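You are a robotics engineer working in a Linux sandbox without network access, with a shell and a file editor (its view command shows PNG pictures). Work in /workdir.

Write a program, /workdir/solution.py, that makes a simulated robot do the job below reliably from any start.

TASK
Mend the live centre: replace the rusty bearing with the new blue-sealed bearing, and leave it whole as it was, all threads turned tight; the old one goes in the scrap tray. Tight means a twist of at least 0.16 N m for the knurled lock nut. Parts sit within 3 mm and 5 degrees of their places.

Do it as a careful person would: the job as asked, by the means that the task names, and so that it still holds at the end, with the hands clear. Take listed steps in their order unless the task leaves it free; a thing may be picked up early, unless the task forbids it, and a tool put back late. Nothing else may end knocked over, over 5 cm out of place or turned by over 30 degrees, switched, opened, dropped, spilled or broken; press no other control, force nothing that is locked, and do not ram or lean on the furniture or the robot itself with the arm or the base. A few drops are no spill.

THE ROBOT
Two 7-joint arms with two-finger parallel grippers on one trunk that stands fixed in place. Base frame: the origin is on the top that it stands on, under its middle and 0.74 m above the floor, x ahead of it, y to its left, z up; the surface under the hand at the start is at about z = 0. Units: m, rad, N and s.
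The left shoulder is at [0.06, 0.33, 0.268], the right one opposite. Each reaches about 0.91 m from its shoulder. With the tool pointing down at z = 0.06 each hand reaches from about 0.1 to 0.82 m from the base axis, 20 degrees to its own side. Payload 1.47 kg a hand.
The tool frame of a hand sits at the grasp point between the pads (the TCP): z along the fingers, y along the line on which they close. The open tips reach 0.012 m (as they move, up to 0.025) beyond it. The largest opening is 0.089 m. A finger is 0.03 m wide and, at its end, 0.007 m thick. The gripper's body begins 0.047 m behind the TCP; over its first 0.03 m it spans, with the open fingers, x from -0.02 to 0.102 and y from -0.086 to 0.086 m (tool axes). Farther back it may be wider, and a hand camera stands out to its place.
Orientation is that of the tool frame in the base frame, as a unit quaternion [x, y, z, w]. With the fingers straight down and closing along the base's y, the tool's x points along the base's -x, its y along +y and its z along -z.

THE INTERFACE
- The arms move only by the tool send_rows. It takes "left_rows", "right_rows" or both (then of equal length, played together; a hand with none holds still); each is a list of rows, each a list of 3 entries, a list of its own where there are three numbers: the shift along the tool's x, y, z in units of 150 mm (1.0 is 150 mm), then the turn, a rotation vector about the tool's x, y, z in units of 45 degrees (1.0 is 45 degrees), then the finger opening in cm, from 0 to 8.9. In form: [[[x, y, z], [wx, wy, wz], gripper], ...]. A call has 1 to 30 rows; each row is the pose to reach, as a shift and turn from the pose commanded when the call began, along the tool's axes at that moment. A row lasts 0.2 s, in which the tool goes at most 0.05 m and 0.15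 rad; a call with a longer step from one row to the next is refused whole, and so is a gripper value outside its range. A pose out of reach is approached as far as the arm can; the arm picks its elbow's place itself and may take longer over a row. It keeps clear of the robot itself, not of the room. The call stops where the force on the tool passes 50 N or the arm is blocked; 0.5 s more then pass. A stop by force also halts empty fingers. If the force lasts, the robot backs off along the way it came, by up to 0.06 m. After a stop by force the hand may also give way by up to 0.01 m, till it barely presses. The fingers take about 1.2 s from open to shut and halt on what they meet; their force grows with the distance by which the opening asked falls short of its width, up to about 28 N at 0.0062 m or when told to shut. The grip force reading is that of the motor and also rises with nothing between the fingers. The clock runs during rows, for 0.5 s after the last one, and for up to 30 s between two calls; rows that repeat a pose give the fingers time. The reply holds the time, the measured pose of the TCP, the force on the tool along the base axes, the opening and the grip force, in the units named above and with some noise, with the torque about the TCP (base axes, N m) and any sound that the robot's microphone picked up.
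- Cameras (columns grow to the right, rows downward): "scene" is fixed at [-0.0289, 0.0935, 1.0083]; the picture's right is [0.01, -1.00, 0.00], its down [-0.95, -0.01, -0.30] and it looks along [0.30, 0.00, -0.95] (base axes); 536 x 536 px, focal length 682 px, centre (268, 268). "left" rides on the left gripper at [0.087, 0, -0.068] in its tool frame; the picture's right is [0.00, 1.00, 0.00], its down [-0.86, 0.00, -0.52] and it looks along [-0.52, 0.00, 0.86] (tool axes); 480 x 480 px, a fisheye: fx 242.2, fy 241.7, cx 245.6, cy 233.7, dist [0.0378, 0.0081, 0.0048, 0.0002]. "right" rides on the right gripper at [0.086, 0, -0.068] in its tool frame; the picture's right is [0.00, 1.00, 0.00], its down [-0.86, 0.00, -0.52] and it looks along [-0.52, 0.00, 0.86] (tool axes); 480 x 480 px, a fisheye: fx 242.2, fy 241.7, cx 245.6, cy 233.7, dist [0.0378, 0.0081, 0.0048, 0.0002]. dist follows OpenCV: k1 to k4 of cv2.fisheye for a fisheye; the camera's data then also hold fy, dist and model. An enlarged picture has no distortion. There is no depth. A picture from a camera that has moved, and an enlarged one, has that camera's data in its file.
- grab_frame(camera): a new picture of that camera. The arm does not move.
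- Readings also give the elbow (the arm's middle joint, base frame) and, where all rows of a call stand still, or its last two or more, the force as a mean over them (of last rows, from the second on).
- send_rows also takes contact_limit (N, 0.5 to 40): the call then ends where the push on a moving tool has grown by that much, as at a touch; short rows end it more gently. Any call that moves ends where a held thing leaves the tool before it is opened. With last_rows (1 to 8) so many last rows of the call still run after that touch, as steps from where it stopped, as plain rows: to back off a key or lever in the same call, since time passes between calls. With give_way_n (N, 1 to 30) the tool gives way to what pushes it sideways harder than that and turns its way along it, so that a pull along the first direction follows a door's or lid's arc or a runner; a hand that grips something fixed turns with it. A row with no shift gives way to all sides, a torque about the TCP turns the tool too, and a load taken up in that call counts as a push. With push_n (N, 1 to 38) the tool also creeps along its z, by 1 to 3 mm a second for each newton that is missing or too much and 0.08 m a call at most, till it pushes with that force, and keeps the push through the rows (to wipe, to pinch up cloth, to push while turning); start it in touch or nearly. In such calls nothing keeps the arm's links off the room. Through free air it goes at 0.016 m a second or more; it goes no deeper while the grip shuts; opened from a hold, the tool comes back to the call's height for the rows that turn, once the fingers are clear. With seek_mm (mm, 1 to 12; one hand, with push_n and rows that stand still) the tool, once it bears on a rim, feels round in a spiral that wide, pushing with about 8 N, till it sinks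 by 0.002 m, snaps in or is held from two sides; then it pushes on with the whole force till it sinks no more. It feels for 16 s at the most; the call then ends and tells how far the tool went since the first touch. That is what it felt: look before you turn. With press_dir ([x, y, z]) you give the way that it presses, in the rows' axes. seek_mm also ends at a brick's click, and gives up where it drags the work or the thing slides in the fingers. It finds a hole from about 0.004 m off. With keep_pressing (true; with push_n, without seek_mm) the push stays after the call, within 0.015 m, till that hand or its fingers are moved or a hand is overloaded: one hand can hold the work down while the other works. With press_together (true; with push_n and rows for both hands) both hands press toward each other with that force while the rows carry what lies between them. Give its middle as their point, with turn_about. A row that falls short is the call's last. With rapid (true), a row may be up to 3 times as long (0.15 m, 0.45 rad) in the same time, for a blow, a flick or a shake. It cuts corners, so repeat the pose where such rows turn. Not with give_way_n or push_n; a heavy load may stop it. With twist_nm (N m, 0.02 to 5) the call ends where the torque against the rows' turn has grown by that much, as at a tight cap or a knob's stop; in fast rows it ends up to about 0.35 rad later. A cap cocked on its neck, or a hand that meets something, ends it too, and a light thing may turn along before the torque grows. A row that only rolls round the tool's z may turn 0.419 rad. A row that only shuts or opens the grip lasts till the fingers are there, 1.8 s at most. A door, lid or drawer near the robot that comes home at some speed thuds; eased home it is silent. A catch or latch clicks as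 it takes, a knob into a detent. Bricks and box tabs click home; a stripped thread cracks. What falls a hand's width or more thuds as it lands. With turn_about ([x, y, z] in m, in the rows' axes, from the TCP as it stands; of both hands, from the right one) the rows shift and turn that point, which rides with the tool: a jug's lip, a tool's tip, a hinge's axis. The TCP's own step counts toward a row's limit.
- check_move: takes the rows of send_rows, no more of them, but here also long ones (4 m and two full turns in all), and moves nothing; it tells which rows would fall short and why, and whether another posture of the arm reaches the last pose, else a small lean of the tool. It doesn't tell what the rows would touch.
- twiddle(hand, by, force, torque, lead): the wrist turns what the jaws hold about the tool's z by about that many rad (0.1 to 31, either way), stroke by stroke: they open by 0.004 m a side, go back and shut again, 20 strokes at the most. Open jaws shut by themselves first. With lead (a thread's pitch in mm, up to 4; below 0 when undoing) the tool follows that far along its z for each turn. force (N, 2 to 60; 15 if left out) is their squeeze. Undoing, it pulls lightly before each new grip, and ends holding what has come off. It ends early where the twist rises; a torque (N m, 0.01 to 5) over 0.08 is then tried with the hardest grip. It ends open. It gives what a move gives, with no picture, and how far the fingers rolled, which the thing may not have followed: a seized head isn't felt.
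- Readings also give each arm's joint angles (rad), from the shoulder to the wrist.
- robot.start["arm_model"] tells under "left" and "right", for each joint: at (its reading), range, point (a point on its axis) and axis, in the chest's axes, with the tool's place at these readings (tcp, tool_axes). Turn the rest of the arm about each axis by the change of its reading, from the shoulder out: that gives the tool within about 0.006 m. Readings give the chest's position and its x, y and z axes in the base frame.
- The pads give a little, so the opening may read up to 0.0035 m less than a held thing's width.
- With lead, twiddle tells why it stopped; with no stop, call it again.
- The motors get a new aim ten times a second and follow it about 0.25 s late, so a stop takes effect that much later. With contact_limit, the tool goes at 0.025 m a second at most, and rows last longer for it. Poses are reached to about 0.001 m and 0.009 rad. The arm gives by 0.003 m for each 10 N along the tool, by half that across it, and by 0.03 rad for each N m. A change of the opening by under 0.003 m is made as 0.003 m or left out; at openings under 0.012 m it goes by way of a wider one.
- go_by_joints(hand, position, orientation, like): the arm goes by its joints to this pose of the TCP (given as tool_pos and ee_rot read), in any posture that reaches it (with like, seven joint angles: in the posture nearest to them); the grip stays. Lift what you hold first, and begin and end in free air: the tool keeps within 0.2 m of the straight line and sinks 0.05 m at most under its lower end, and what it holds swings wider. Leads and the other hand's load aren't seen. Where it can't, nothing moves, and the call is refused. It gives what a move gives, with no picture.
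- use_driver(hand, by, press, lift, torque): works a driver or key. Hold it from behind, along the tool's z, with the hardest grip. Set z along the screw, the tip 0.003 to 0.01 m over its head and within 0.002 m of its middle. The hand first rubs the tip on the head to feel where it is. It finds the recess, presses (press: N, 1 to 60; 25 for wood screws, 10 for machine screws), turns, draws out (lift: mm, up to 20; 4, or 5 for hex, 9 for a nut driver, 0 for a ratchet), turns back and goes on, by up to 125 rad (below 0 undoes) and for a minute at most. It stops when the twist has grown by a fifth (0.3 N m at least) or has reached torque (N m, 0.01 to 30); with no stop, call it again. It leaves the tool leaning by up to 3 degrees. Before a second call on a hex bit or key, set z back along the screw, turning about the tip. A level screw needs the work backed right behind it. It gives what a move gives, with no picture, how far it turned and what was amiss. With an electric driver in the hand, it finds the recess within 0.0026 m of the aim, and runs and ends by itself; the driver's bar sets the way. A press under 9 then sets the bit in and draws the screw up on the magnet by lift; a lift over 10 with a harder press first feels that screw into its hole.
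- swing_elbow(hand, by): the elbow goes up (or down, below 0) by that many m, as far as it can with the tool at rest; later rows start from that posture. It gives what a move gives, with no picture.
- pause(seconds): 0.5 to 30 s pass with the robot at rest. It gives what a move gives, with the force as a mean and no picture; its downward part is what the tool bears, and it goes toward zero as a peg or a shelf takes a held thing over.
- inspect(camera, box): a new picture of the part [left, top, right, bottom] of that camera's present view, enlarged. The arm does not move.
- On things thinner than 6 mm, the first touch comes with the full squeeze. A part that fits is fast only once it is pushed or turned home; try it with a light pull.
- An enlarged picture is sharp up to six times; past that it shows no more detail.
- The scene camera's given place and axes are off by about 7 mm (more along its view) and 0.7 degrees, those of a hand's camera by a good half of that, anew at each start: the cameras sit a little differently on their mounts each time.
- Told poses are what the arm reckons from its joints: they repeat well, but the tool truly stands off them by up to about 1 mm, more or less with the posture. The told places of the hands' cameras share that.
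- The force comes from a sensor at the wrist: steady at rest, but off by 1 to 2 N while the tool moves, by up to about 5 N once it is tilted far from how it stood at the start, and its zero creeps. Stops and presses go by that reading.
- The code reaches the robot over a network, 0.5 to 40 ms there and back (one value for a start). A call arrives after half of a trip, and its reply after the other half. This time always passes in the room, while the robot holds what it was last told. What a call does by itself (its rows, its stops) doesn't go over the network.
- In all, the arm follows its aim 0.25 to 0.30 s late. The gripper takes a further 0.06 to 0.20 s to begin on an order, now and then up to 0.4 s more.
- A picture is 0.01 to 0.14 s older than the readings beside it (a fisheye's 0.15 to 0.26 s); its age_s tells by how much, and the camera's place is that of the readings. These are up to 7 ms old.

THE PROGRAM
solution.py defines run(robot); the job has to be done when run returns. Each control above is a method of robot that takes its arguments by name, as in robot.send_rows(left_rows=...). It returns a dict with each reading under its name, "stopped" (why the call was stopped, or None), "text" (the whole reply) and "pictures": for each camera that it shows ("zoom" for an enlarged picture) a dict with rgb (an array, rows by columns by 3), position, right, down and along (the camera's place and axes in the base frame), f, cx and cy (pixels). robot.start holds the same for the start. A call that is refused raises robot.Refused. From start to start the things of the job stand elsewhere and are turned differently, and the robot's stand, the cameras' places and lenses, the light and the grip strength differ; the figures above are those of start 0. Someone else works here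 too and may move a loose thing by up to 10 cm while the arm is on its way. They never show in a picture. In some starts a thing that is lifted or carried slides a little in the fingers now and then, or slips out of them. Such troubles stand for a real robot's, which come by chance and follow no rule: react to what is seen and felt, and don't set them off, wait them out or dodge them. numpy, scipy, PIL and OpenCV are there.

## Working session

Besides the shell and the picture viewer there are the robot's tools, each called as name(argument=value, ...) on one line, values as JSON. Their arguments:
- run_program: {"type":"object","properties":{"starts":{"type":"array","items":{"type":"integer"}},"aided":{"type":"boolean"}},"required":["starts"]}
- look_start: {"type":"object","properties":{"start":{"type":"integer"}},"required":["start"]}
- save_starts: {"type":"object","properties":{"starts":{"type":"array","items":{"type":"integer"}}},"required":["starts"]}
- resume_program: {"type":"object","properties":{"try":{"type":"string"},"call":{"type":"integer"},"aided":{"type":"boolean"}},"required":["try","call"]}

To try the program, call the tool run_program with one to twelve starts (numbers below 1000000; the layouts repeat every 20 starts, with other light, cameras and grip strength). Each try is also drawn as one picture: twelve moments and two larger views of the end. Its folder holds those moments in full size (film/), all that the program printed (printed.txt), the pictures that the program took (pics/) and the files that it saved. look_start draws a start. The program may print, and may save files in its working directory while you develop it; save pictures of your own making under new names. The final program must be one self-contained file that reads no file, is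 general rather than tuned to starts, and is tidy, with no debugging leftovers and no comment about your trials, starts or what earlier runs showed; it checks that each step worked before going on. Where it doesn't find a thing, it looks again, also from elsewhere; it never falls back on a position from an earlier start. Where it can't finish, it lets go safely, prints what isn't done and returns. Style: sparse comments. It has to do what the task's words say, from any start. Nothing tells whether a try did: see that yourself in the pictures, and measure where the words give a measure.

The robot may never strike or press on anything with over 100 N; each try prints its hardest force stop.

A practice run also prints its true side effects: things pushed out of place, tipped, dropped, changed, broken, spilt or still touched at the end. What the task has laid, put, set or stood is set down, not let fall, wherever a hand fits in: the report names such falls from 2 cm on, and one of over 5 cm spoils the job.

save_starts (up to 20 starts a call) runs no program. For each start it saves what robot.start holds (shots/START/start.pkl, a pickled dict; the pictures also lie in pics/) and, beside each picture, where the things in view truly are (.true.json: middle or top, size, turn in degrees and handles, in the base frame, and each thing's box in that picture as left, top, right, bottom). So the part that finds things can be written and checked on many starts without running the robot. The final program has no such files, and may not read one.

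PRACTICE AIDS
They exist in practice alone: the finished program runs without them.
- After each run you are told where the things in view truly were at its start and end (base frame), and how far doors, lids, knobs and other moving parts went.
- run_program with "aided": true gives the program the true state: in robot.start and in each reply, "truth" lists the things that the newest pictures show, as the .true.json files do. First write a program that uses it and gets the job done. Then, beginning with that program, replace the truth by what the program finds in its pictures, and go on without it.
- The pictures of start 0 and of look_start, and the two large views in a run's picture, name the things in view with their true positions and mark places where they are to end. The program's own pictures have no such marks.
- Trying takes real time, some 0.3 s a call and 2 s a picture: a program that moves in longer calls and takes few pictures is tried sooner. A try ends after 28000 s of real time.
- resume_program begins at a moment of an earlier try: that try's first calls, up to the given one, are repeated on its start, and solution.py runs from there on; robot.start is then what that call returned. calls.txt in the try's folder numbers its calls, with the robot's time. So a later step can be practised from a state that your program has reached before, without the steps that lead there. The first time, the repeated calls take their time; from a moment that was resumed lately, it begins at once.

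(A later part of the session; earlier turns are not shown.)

```bash
cd /workdir; cat dev/p4.py
```

```text
# ---------------------------------------------------------------- the job

HOVER = 0.112
STROKE = 2.5
YAWS = rz(np.arange(16) * np.pi / 8)


def search(view, thing, middle, reach, avoid=()):
    """Scans the bench round a place for a thing that stands upright."""
    across = np.arange(-reach, reach, 0.008 if isinstance(thing, Box) else 0.0025)
    bases = lattice(middle[0] + across, middle[1] + across, [0.0]).reshape(-1, 3)
    for other in avoid:
        bases = bases[distance(bases, other.solid()) > 0.01]
    if isinstance(thing, Box):
        yaws = rz(np.arange(18) * np.pi / 18)
        return scan(view, thing, np.repeat(bases, len(yaws), 0), np.tile(yaws, (len(bases), 1, 1)))
    sight = view.eye - bases
    return scan(view, thing, bases, rz(np.arctan2(sight[:, 1], sight[:, 0])))


def pick_poses(part, pitches):
    """Tool poses that take an upright part with the ends of the pads, and how much each is pitched."""
    rots = (YAWS[:, None] @ DOWN @ ry(np.array(pitches, float))).reshape(-1, 3, 3)
    slope = rots[:, 2, :1]
    pad = TIP * rots[:, :, 2] - 0.016 * slope * rots[:, :, 0]
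    return part.base + UP * (part.hold - TIP + 0.015 * abs(slope) - 0.016 * slope ** 2) - pad, rots, abs(slope[:, 0])


def put_poses(grip, bases, frames):
    rots = frames @ grip[1].T
    return bases - rots @ grip[0], rots


class Job:
    def __init__(self, robot):
        self.link = Link(robot)
        self.arms = [Arm(self.link, name) for name in ('left', 'right')]
        self.things = make_things()
        self.plate, self.tray, self.spindle, self.cone, self.nut, self.red, self.spacer, self.rusty, self.blue = self.things
        self.stack = [self.spindle, self.rusty, self.spacer, self.red, self.nut, self.cone]
        self.arm = self.room = self.pilot = None

    def steps(self):
        yield 'find the live centre', self.survey
        for part in (self.cone, self.nut, self.red, self.spacer):
            yield f'take off the {part.name}', lambda part=part: self.persist(self.park, part)
        yield 'put the rusty bearing in the scrap tray', lambda: self.persist(self.scrap, self.rusty)
        for part in (self.blue, self.spacer, self.red, self.nut, self.cone):
            yield f'fit the {part.name}', lambda part=part: self.persist(self.fit_on, part)

    # Finding things

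    def spot(self, thing, views, middle, reach):
        avoid = [other for other in self.things if other is not thing and other.base is not None
                 and other is not (self.arm and self.arm.held)]
        score, base, frame = max((search(view, thing, middle, reach, avoid) for view in views), key=lambda hit: hit[0])
        if score > 0.48:
            thing.base, thing.frame = base, frame
        return score > 0.48

    def glance(self):
        scene = View(self.link('grab_frame', camera='scene')['pictures']['scene'])
        return [scene, *[arm.look() for arm in self.arms]]

    def survey(self):
        pictures = self.link.readings['pictures']
        views = [View(pictures['scene']), *[View(pictures[arm.name], arm.pose()) for arm in self.arms]]
        for roll in (0.9, 0.9, 0.9, None):
            if self.spot(self.plate, views, [0.25, 0], 0.8):
                break
            if roll is None:
                raise Trouble('the live centre is not to be seen')
            for arm in self.arms:
                arm.line(arm.pos + 0.03 * UP, rz(-roll * arm.sign * np.sign(arm.read('joint angles')[6])) @ arm.rot)
            views = self.glance()
        self.room = Room(self.plate.base, self.arms)
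        self.take_in(views)
        self.choose_arm()
        self.calibrate()

    def take_in(self, views):
        for view in views:
            self.room.add_view(view)
        self.set_axis(self.plate.base)
        for thing in (self.tray, self.blue):
            self.spot(thing, views, self.plate.base, 0.5)
        for thing in (self.plate, self.tray, self.blue):
            if thing.base is not None:
                self.room.account_for(thing.solid())
        self.room.raise_walls(self.plate, self.arms)

    def choose_arm(self):
        """Takes the arm that reaches everything most easily and moves the other one out of its way."""
        places = [thing.base for thing in (self.plate, self.tray, self.blue) if thing.base is not None]

        def effort(arm):
            ranges = np.linalg.norm((places - arm.shoulder)[:, :2], axis=1)
            awkward = (ranges - 0.42) ** 2 + 5 * np.maximum(abs(ranges - 0.45) - 0.21, 0)
            return arm.effort(arm.posture(*pick_poses(self.rusty, [0])[:2])).min() + awkward.sum()

        self.arm, idle = sorted(self.arms, key=effort)
        self.pilot = Pilot(self.arm, idle, self.room, self.things)
        pilot = Pilot(idle, self.arm, self.room, self.things)
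        headings = rz(np.linspace(-1.75, 1.75, 15))
        spots = np.repeat(idle.shoulder * [1, 1, 0] + headings @ [0.33, 0, 0.48], len(YAWS), 0)
        rots = np.tile(YAWS @ DOWN, (len(headings), 1, 1))
        joints = idle.posture(spots, rots)
        middles, radii = idle.spheres(joints, idle.opening)
        gap = np.min([distance(middles, rod(self.arm.shoulder + 0.2 * UP, place + 0.45 * UP, 0.0)) for place in places], 0)
        nearness = (np.maximum(0.45 + radii - gap, 0) ** 2).sum(-1)
        pilot.hover(spots, rots, 0.0, idle.opening, 5 * nearness)

    def tour(self, middle, headings, radius, height):
        """Yields views of a place from those of the headings that the hand can get to."""
        places = middle + rz(headings) @ [radius, 0, height]
        rots = rz(headings + np.pi) @ DOWN
        joints = self.arm.posture(places, rots)
        cost = self.pilot.strain(joints, self.arm.opening)
        order = [k for k in np.argsort(joints[:, 6]) if cost[k] < max(2, np.sort(cost)[1] + 0.1)]
        gaps = abs(joints[order, 6] - self.arm.read('joint angles')[6])
        for k in order[::-1] if order and gaps[-1] < gaps[0] else order:
            if self.pilot.travel(places[k], rots[k]):
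                view = self.arm.look()
                self.room.add_view(view)
                yield view

    def calibrate(self):
        """Finds the spindle's axis, and with it how the hand's camera sits on its mount."""
        arm, plate = self.arm, self.plate
        views, zooms = [], []
        for view in self.tour(plate.base, np.linspace(-1.75, 1.75, 5), 0.15, 0.34):
            views.append(view)
            zooms.append(arm.zoom(view, plate.base + 0.04 * UP, 0.1))
        if not views or not self.spot_plate(views):
            raise Trouble('the live centre is not to be seen from above')
        self.take_in(views)
        for view in self.tour(plate.base, np.arange(5) * np.pi * 0.4, 0.0, 0.17):
            zooms.append(arm.zoom(view, plate.base + 0.04 * UP, 0.095))

        self.zooms = zooms
        share = self.fit_mount(0.02, (0.012, 0.008, 0.005, 0.003, 0.0015, 0.0015))
        if share < 0.4:
            raise Trouble('the live centre does not look as it should')
        for view in views:
            view.remount(arm.mount)
        self.take_in(views)
        return share

    def fit_mount(self, doubt, reaches):
        arm, plate = self.arm, self.plate

        def model(x):
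            base = np.array([x[6], x[7], 0.0])
            for zoom in self.zooms:
                zoom.remount(x[:6])
            return [edge for zoom in self.zooms for edge in plate.edges(zoom, base, rz(x[8]) @ plate.frame)
                    + self.cone.edges(zoom, base + self.cone.seat * UP, np.eye(3))]

        spread = np.array([0.004] * 3 + [0.008] * 3 + [doubt, doubt, 0.2])
        x, share = fit(model, [*arm.mount, *plate.base[:2], 0], spread, reaches)
        arm.mount, plate.frame = x[:6], rz(x[8]) @ plate.frame
        self.set_axis(np.array([x[6], x[7], 0.0]))
        return share

    def set_axis(self, base):
        self.plate.base = base
        for part in self.stack:
            part.base, part.frame = base + part.seat * UP, np.eye(3)

    def spot_plate(self, views):
        score, base, frame = max((search(view, self.plate, self.plate.base, 0.1) for view in views), key=lambda hit: hit[0])
        if score > 0.48:
            self.plate.base, self.plate.frame = base, frame
        return score > 0.48

    def pinpoint(self, thing, view):
        """Measures the place of a thing on the bench in an enlarged picture."""
        middle, _, half, radius = thing.solid()
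        zoom = self.arm.zoom(view, middle, np.linalg.norm(half) + radius + 0.015)
        x, share = fit(lambda x: thing.edges(zoom, thing.base + [x[0], x[1], 0], rz(x[2]) @ thing.frame), np.zeros(3),
                       np.array([0.01, 0.01, 0.2 if isinstance(thing, Box) else 1e-4]), (0.006, 0.003, 0.0015, 0.001))
        if share > 0.35:
            thing.base, thing.frame = thing.base + [x[0], x[1], 0], rz(x[2]) @ thing.frame
        return share

    def locate(self, thing):
        """Looks for a thing near its last place, then from all round. Returns whether it was still in that place."""
        last = self.plate.base if thing.base is None else thing.base
        view = self.arm.look()
        if self.spot(thing, [view], last, 0.14) and self.pinpoint(thing, view) > 0.35:
            return np.linalg.norm(thing.base - last) < 0.012
        for view in self.tour(last * [1, 1, 0], np.arange(6) * np.pi / 3, 0.1, 0.32):
            if self.spot(thing, [view], last, 0.5) and self.pinpoint(thing, view) > 0.35:
                return False
        raise Trouble(f'the {thing.name} is not to be found')

    # Handling parts

    def lower(self, pos, guarded=0.035, limit=5):
        """Goes down to a place, the last part of the way by feel. Returns how far short of it the hand stopped."""
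        arm = self.arm
        if arm.line(pos + UP * min(guarded, arm.pos[2] - pos[2])):
            arm.line(pos, step=0.003, contact_limit=limit)
        return arm.pose()[0][2] - pos[2]

    def rise(self, height):
        self.arm.line(np.append(self.arm.pos[:2], max(height, self.arm.pos[2])), step=0.015)

    def take(self, part, pos):
        arm = self.arm
        if self.lower(pos, part.height + 0.012) > 0.002:
            raise Mishap(f'the fingers met something on the way to the {part.name}')
        arm.still(opening=0.0)
        if not arm.grips(part):
            raise Mishap(f'the {part.name} is not between the fingers')
        arm.held = part
        arm.grip = arm.rot.T @ (part.base - arm.pos) * [1, 0, 1], arm.rot.T

    def release(self):
        arm, part = self.arm, self.arm.held
        pos, rot = arm.pose()
        part.base, part.frame = pos + rot @ arm.grip[0], np.eye(3)
        arm.held = None
        arm.still(opening=2 * part.radius + 0.014)
        self.rise(HOVER + part.hold)

    def hover_for_nut(self, start):
        """Goes over the spindle, turned to one end of the freest stroke of the wrist."""
        arm = self.arm
        rots = YAWS @ DOWN
        sweep = rz(-start * np.linspace(0, STROKE, 9)) @ rots[:, None]
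        offset = arm.grip[0] if arm.held else self.nut.hold * UP
        places = self.plate.base + self.nut.seat * UP - sweep @ offset
        joints = arm.posture(places, sweep)
        extra = self.pilot.strain(joints, 0.045, self.stack).max(1) + 1000 * (np.ptp(joints[..., 6], axis=1) > np.pi)
        self.pilot.hover(places[:, 0], rots, HOVER - self.nut.seat, 0.045, extra, self.stack)

    def pull_off(self, part):
        arm = self.arm
        arm.still(1, 2 * part.radius + 0.016)
        places, rots, _ = pick_poses(part, [0])
        best = self.pilot.hover(places, rots, HOVER - part.seat, arm.opening, spare=self.stack)
        self.take(part, places[best])
        self.stack.remove(part)
        if not arm.line(places[best] + (HOVER - part.seat) * UP, step=0.005):
            raise Mishap(f'the {part.name} does not come off')

    def pick_up(self, part):
        arm = self.arm
        arm.still(1, min(2 * part.radius + 0.024, WIDEST))
        if part.base is None:
            self.locate(part)
        for _ in range(5):
            places, rots, pitch = pick_poses(part, [0, -0.2, 0.2, -0.4, 0.4, -0.55, 0.55])
            best = self.pilot.hover(places, rots, HOVER, arm.opening, 2 * (pitch > 0) + 4 * pitch, [part])
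            if self.locate(part):
                self.take(part, pick_poses(part, [0, -0.2, 0.2, -0.4, 0.4, -0.55, 0.55])[0][best])
                self.rise(arm.pos[2] + HOVER)
                return
        raise Mishap(f'the {part.name} does not stay in its place')

    def fetch(self, part):
        if self.arm.held:
            return
        if part not in self.stack:
            self.pick_up(part)
        elif part is self.nut:
            self.unscrew()
        else:
            self.pull_off(part)

    def set_down(self, pos):
        short = self.lower(pos - 0.004 * UP, 0.03, 4)
        if not 0.0005 < short < 0.02:
            raise Mishap(f'the {self.arm.held.name} was not felt to land')
        self.release()

    def park(self, part):
        arm = self.arm
        spots = self.plate.base + np.concatenate([ring(radius, count=24) for radius in np.arange(0.1, 0.32, 0.03)])
        others = [thing for thing in self.things if thing.base is not None and thing is not part]
        room = np.min([distance(spots, thing.solid()) - (0.03 if thing is self.cone else 0) for thing in others], 0)
        room = np.minimum(room, self.room.gap(spots + 0.01 * UP)) - part.radius - (0.03 if part is self.cone else 0)
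        reach = np.linalg.norm((spots - arm.shoulder)[:, :2], axis=1)
        extra = (np.maximum(5 - 100 * room, 0) ** 2 + 10 * np.linalg.norm(spots - self.plate.base, axis=1)
                 + 30 * np.maximum(abs(reach - 0.45) - 0.15, 0))
        keep = np.argsort(extra)[:40]
        places, rots = put_poses(arm.grip, np.repeat(spots[keep], len(YAWS), 0), np.tile(YAWS, (len(keep), 1, 1)))
        best = self.pilot.hover(places, rots, HOVER, 2 * part.radius + 0.024, np.repeat(extra[keep], len(YAWS)))
        self.set_down(places[best])
        part.base[2] = 0.0

    def scrap(self, part):
        arm, tray = self.arm, self.tray
        if tray.base is None:
            self.locate(tray)
        for _ in range(5):
            leans = np.repeat([0, -0.15, 0.15, -0.3, 0.3, -0.45, 0.45], len(YAWS))
            frames = turn(leans[:, None] * unit(np.cross(UP, tray.base - arm.shoulder))) @ np.tile(YAWS, (7, 1, 1))
            floor = UP * (0.004 + part.radius * np.sin(abs(leans)))[:, None]
            places, rots = put_poses(arm.grip, tray.base + floor, frames)
            best = self.pilot.hover(places, rots, HOVER, 2 * part.radius + 0.014, 4 * abs(leans), [tray])
            if self.locate(tray):
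                self.set_down(put_poses(arm.grip, tray.base + floor, frames)[0][best])
                return
        raise Mishap('the scrap tray does not stay in its place')

    def fit_on(self, part):
        arm = self.arm
        if part is self.nut:
            if abs(arm.grip[1][0, 2]) > 0.05:
                self.park(part)
                raise Mishap('the lock nut has to be taken from straight above')
            self.screw_on()
        else:
            places, rots = put_poses(arm.grip, self.plate.base + part.seat * UP, YAWS)
            best = self.pilot.hover(places, rots, HOVER - part.seat, 2 * part.radius + 0.014, spare=self.stack)
            if self.lower(places[best] - 0.003 * UP, 1, 6) > 0.0055:
                raise Mishap(f'the {part.name} does not go down to its seat')
        self.release()
        part.base = self.plate.base + part.seat * UP
        self.stack.append(part)

    # The nut

    def roll(self, angle, step=0.418, lead=0.0):
        """Poses that turn the hand about the spindle, anticlockwise from above, rising by the lead at each turn."""
        arm = self.arm
        angles = np.linspace(0, angle, int(abs(angle) / step) + 2)[1:]
        return [(arm.pos + lead * a / (2 * np.pi) * UP, rz(a) @ arm.rot, arm.opening) for a in angles]

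    def regrip(self, rot, angle, height):
        """Opens the hand, turns it back and shuts it on the nut again. Returns the force and twist while it was open."""
        arm = self.arm
        arm.opening = 2 * self.nut.radius + 0.012
        pos = self.plate.base + (height + self.nut.hold) * UP
        arm.follow([(arm.pos, arm.rot, arm.opening), *self.roll(angle), (pos, rot, arm.opening)])
        zero = arm.read('wrist_force')[2], arm.read('ft_torque')[2]
        arm.still(1, 0.0)
        return zero

    def unscrew(self):
        arm, nut = self.arm, self.nut
        arm.still(1, 2 * nut.radius + 0.014)
        self.hover_for_nut(-1)
        start, weight = arm.rot, arm.read('wrist_force')[2]
        self.take(nut, nut.base + nut.hold * UP)
        height, centres = nut.base[2], []
        for stroke in range(24):
            before = arm.pose()[0]
            poses = self.roll(STROKE, 0.418 if stroke else 0.12, PITCH)
            arm.follow([*poses, *[(poses[-1][0] + 0.003 * UP, *poses[-1][1:])] * 3])
            height = min(height + PITCH * STROKE / (2 * np.pi), SPINDLE_TOP)
            if weight - arm.read('wrist_force')[2] < 3 and arm.line(arm.pos + 0.012 * UP, step=0.002, contact_limit=6):
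                self.stack.remove(nut)
                arm.grip = nut.hold * UP, arm.rot.T
                self.fit_mount(1e-6, (0.003, 0.0015, 0.0015))
                self.rise(HOVER + nut.hold)
                return
            # A nut that sits off the hand's axis leads the hand round the spindle's.
            after, rot = arm.pose()
            chord = start[:, 0] - rot[:, 0]
            offset = (after - before) @ chord / (chord @ chord)
            centres.append((before + after + offset * (start[:, 0] + rot[:, 0])) / 2)
            self.set_axis(np.mean(centres[len(centres) // 2:], 0) * [1, 1, 0])
            weight, _ = self.regrip(start, -STROKE, height)
        raise Trouble('the lock nut does not come off')

    def screw_on(self):
        arm, nut = self.arm, self.nut
        self.hover_for_nut(1)
        start, weight, zero = arm.rot, arm.read('wrist_force')[2], arm.read('ft_torque')[2]
        self.lower(arm.pos + (SPINDLE_TOP - 0.005 - HOVER) * UP, 1, 4)
        height = SPINDLE_TOP
        for stroke in range(24):
            slow = height < nut.seat + 1.5 * PITCH or stroke == 0
            done = not arm.follow(self.roll(-STROKE, 0.1 if slow else 0.418, PITCH), twist_nm=0.12)
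            if done:
                break
            height = max(height - PITCH * STROKE / (2 * np.pi), nut.seat)
            weight, zero = self.regrip(start, STROKE, height)
        for _ in range(4):
            arm.follow(self.roll(-0.3, 0.02), twist_nm=0.1)
            arm.still(3)
            if arm.read('ft_torque')[2] - zero > 0.3:
                return

    # Seeing it through

    def persist(self, step, part):
        for _ in range(5):
            try:
                self.fetch(part)
                step(part)
                return
            except Mishap as mishap:
                print(f'Trying again: {mishap}.')
                self.recover(part)
        raise Trouble(f'the {part.name} could not be handled')

    def recover(self, part):
        arm = self.arm
        if not arm.held:
            arm.still(1, min(2 * part.radius + 0.024, WIDEST))
        self.rise(HOVER + part.hold)

    def withdraw(self):
        if self.arm:
            self.rise(0.22)


def run(robot):
    job = Job(robot)
    steps = list(job.steps())
    try:
        while steps:
            steps[0][1]()
            steps.pop(0)
        print('The live centre is mended.')
    except (Trouble, Mishap, robot.Refused) as trouble:
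        print(f'Giving up: {trouble}. Not done: {"; ".join(name for name, _ in steps)}.')
    job.withdraw()
```

```bash
cd /workdir; cat dev/dbg.py; cat dev/x1.py; cat dev/load.py dev/mk.py dev/mont.py
```

```text
# ======== DEBUG TAIL
import functools, pickle, traceback
np.set_printoptions(precision=4, suppress=True, linewidth=200)
TRUE = {}
JOB = []
VERBOSE = 1
_T0 = time.time()
def _key(name):
    for k in ('cone', 'blue', 'rusty', 'spacer', 'nut', 'tray', 'leaflet'):
        if k in name: return k
    return 'red' if 'bearing' in name else name
def _absorb(reply):
    for t in reply.get('truth', []) or []:
        if 'centre' in t: TRUE[_key(t['name'])] = dict(t, clock=JOB[0].link.readings['clock'] if JOB else 0)
_call = Link.__call__
def _logged(self, control, **a):
    if time.time() - _T0 > 2400: raise SystemExit('real time')
    try: r = _call(self, control, **a)
    except self.robot.Refused as e:
        print('      REFUSED', control, e); raise
    _absorb(r)
    n = 1500 - self.calls_left
    if control in ('send_rows', 'go_by_joints') and (VERBOSE or r['stopped']):
        h = a.get('hand') or ('left' if 'left_rows' in a else 'right')
        R = Rotation.from_quat(r[h + '_ee_rot']).as_matrix()
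        print('      #%d %.1f %s%s p=%s yaw=%.0f tilt=%.1f F=%s Tz=%.3f w=%.4f %s %s' % (n, r['clock'], control[:4], len(a.get(h + '_rows', [])) or '', r[h + '_tool_pos'],
              np.degrees(np.arctan2(R[1, 0], R[0, 0])), np.degrees(np.arccos(min(1, -R[2, 2]))), r[h + '_wrist_force'], r[h + '_ft_torque'][2], r[h + '_grip_width'],
              {k: v for k, v in a.items() if k in ('contact_limit', 'twist_nm', 'push_n', 'seek_mm')} or '', (r['stopped'] or '')[:60]))
    if control == 'check_move' and 'every row is in reach' not in r['text']: print('      CHECK', r['text'][:300])
    for line in r['text'].split('\n'):
        if any(w in line.lower() for w in ('sound', 'heard', 'thud', 'crack', 'click', 'microphone')): print('      SOUND', line)
    return r
Link.__call__ = _logged
def _cmp(thing):
    t = TRUE.get(_key(thing.name))
    if t is None or thing.base is None: return ''
    return 'est %s true %s tilt %s z %s @%.0f err %s' % (thing.base, t['centre'], t['tilt'], t['foot_top_z'], t['clock'], np.round((thing.solid()[0] - t['centre']) * 1000, 1))
def _wrap(cls, name, after=None):
    f = getattr(cls, name)
    @functools.wraps(f)
    def g(self, *a, **k):
        th = a[0] if a and isinstance(a[0], (Part, Box)) else None
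        if after is None: print('>>', name, th.name if th else '', 't=%.0f' % JOB[0].link.readings['clock'], '#%d' % (1500 - JOB[0].link.calls_left))
        r = f(self, *a, **k)
        if after: after(self, r, th, a)
        return r
    setattr(cls, name, g)
_init = Job.__init__
def _newinit(self, robot):
    _init(self, robot); JOB[:] = [self]; _absorb(robot.start)
Job.__init__ = _newinit
for _n in ('pull_off', 'pick_up', 'park', 'scrap', 'fit_on', 'unscrew', 'screw_on', 'recover'): _wrap(Job, _n)
_wrap(Job, 'spot', lambda s, r, th, a: print('   spot', th.name, r, _cmp(th)))
_wrap(Job, 'pinpoint', lambda s, r, th, a: print('   pinpoint', th.name, r, _cmp(th)))
def _cal(s, r, th, a):
    print('   calibrated', s.arm.name, r, s.arm.mount, _cmp(s.cone), 'walls', s.room.walls)
    s.room.gap(np.zeros((1, 3)))
    h = ((s.room.field < 0) * np.arange(1, s.room.free.shape[2] + 1)).max(2)
    cv2.imwrite('room.png', cv2.resize(cv2.applyColorMap((h[::-1, ::-1] * 9).astype(np.uint8), cv2.COLORMAP_JET), None, fx=4, fy=4, interpolation=0))
_wrap(Job, 'calibrate', _cal)
_wrap(Pilot, 'hover', lambda s, r, th, a: print('   hover', s.arm.name, s.arm.pos, 'strain %.2f' % s.cost(a[0][r], a[1][r], a[3], s.things), 'q', s.arm.read('joint angles')))

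_wrap(Job, 'fit_mount', lambda s, r, th, a: print('   mount', r, s.arm.mount, s.plate.base))
def save_state(j):
    a = j.arm
    d = dict(things=[(t.base, t.frame) for t in j.things], stack=[j.things.index(t) for t in j.stack], arm=a.name,
             arms=[(b.mount, b.pos, b.rot, b.opening, b.held and j.things.index(b.held), b.grip) for b in j.arms],
             free=np.packbits(j.room.free), walls=j.room.walls, mid=j.room.cells[0, 0, 0] + 0.6, model=j.link.readings['arm_model'], left=j.link.calls_left,
             readings={k: v for k, v in j.link.readings.items() if k != 'pictures'})
    pickle.dump(d, open('state_%d.pkl' % (1500 - j.link.calls_left), 'wb'))
def load_state(robot, f):
    d = pickle.load(open(f, 'rb'))
    class Shim:
        start = dict(d['readings'], **robot.start)
        def __getattr__(s, k): return getattr(robot, k)
    j = Job(Shim()); j.link.calls_left = d['left']
    for t, (b, fr) in zip(j.things, d['things']): t.base, t.frame = b, fr
    j.stack = [j.things[k] for k in d['stack']]
    for b, (m, p, r, o, h, g) in zip(j.arms, d['arms']): b.mount, b.pos, b.rot, b.opening, b.held, b.grip = m, p, r, o, h and j.things[h], g
    j.arm, idle = sorted(j.arms, key=lambda b: b.name != d['arm'])
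    j.room = Room(d['mid'], j.arms); j.room.free = np.unpackbits(d['free'])[:j.room.free.size].reshape(j.room.free.shape) > 0; j.room.walls = d['walls']
    j.pilot = Pilot(j.arm, idle, j.room, j.things); j.zooms = []
    return j
def peek(j, tag=''):
    j.arm.look(); a = j.arm
    if a.held:
        pos, rot = a.pose(); t = TRUE.get(_key(a.held.name))
        mid = pos + rot @ (a.grip[0] + a.grip[1][:, 2] * a.held.height / 2)
        print('   PEEK', tag, a.held.name, 'true-expected (tool axes, mm)', np.round(rot.T @ (t['centre'] - mid) * 1000, 1), 'tilt', t['tilt'], 'z', t['foot_top_z'], '@%.0f' % t['clock'])
_fetch = Job.fetch
def _newfetch(self, part):
    save_state(self); _fetch(self, part); save_state(self)
Job.fetch = _newfetch
_hover = Pilot.hover
def _newhover(self, *a, **k):
    r = _hover(self, *a, **k)
    if self.arm.held and 'truth' in self.arm.link.readings: peek(JOB[0])
    return r
Pilot.hover = _newhover
def run(robot):
    j = load_state(robot, '/workdir/runs/008_start5/state_155.pkl')
    arm = j.arm
    print('idle', j.pilot.other.read('joint angles'))
    j.pilot.travel(np.array([0.25, 0.05, 0.25]), rz(0.0) @ DOWN)
    places, rots, pitch = pick_poses(j.blue, [0, -0.2, 0.2, -0.4, 0.4, -0.55, 0.55, -0.7, 0.7])
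    c0 = j.pilot.cost(places, rots, 0.066, [j.blue]); c1 = j.pilot.cost(places + HOVER * UP, rots, 0.066, [j.blue])
    for k in np.argsort(c0 + c1)[:40]:
        out = []
        for lift in (HOVER, 0):
            r = j.link.robot.check_move(right_rows=arm.rows([(places[k] + lift * UP, rots[k], 0.066)]))
            out.append(r['text'][:170].replace('\n', ' '))
        e, w, _, _ = arm.chain(arm.posture(places[k], rots[k]))
        print(k, 'yaw %.0f' % (k // 9 * 22.5), 'z', np.round(rots[k][:, 2], 2), 'cost %.1f %.1f' % (c1[k], c0[k]), 'wrist d %.3f' % np.linalg.norm((w - j.pilot.other.shoulder)[:2]), '\n    ', out[0], '\n    ', out[1])
import json, cv2, numpy as np
def load(path):
    path = path.replace('.png', '')
    p = json.load(open(path + '.json'))
    p = {k: (np.array(v) if isinstance(v, list) else v) for k, v in p.items()}
    p['rgb'] = cv2.imread(path + '.png')[..., ::-1].copy()
    return p
def truth(i):
    T = {}
    for c in ('scene', 'left', 'right'):
        for t in json.load(open(f'/workdir/shots/{i}/pics/000_{c}.true.json'))['things']: T[t['name']] = t
    return T

def tool_of(p):
    A=np.array([p['right'],p['down'],p['along']]).T
    C=np.array([[0,1,0],[-0.8565,0,-0.5161],[-0.5161,0,0.8565]]).T
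    u,s,vt=np.linalg.svd(A@C.T); R=u@vt
    return p['position']-R@np.array([0.0867,0,-0.068]),R
def mkview(f,**k):
    p=load(f)
    return View(p) if 'scene' in f else View(p,tool_of(p),**k)
import sys, cv2, numpy as np
def mont(files, out, cols=3, size=480, label=True):
    ims=[]
    for f in files:
        im=cv2.imread(f) if isinstance(f,str) else f
        s=size/max(im.shape[:2])
        im=cv2.resize(im,None,fx=s,fy=s,interpolation=cv2.INTER_AREA if s<1 else cv2.INTER_CUBIC)
        t=np.zeros((size,size,3),np.uint8); t[:im.shape[0],:im.shape[1]]=im[:size,:size]
        if label and isinstance(f,str): cv2.putText(t,'/'.join(f.split('/')[-3:]).replace('pics/','').replace('.png',''),(3,14),0,0.45,(0,255,255),1)
        ims.append(t)
    while len(ims)%cols: ims.append(np.zeros_like(ims[0]))
    cv2.imwrite(out,np.vstack([np.hstack(ims[k:k+cols]) for k in range(0,len(ims),cols)]))
if __name__=='__main__':
    mont(sys.argv[4:],sys.argv[1],int(sys.argv[2]),int(sys.argv[3]))
```

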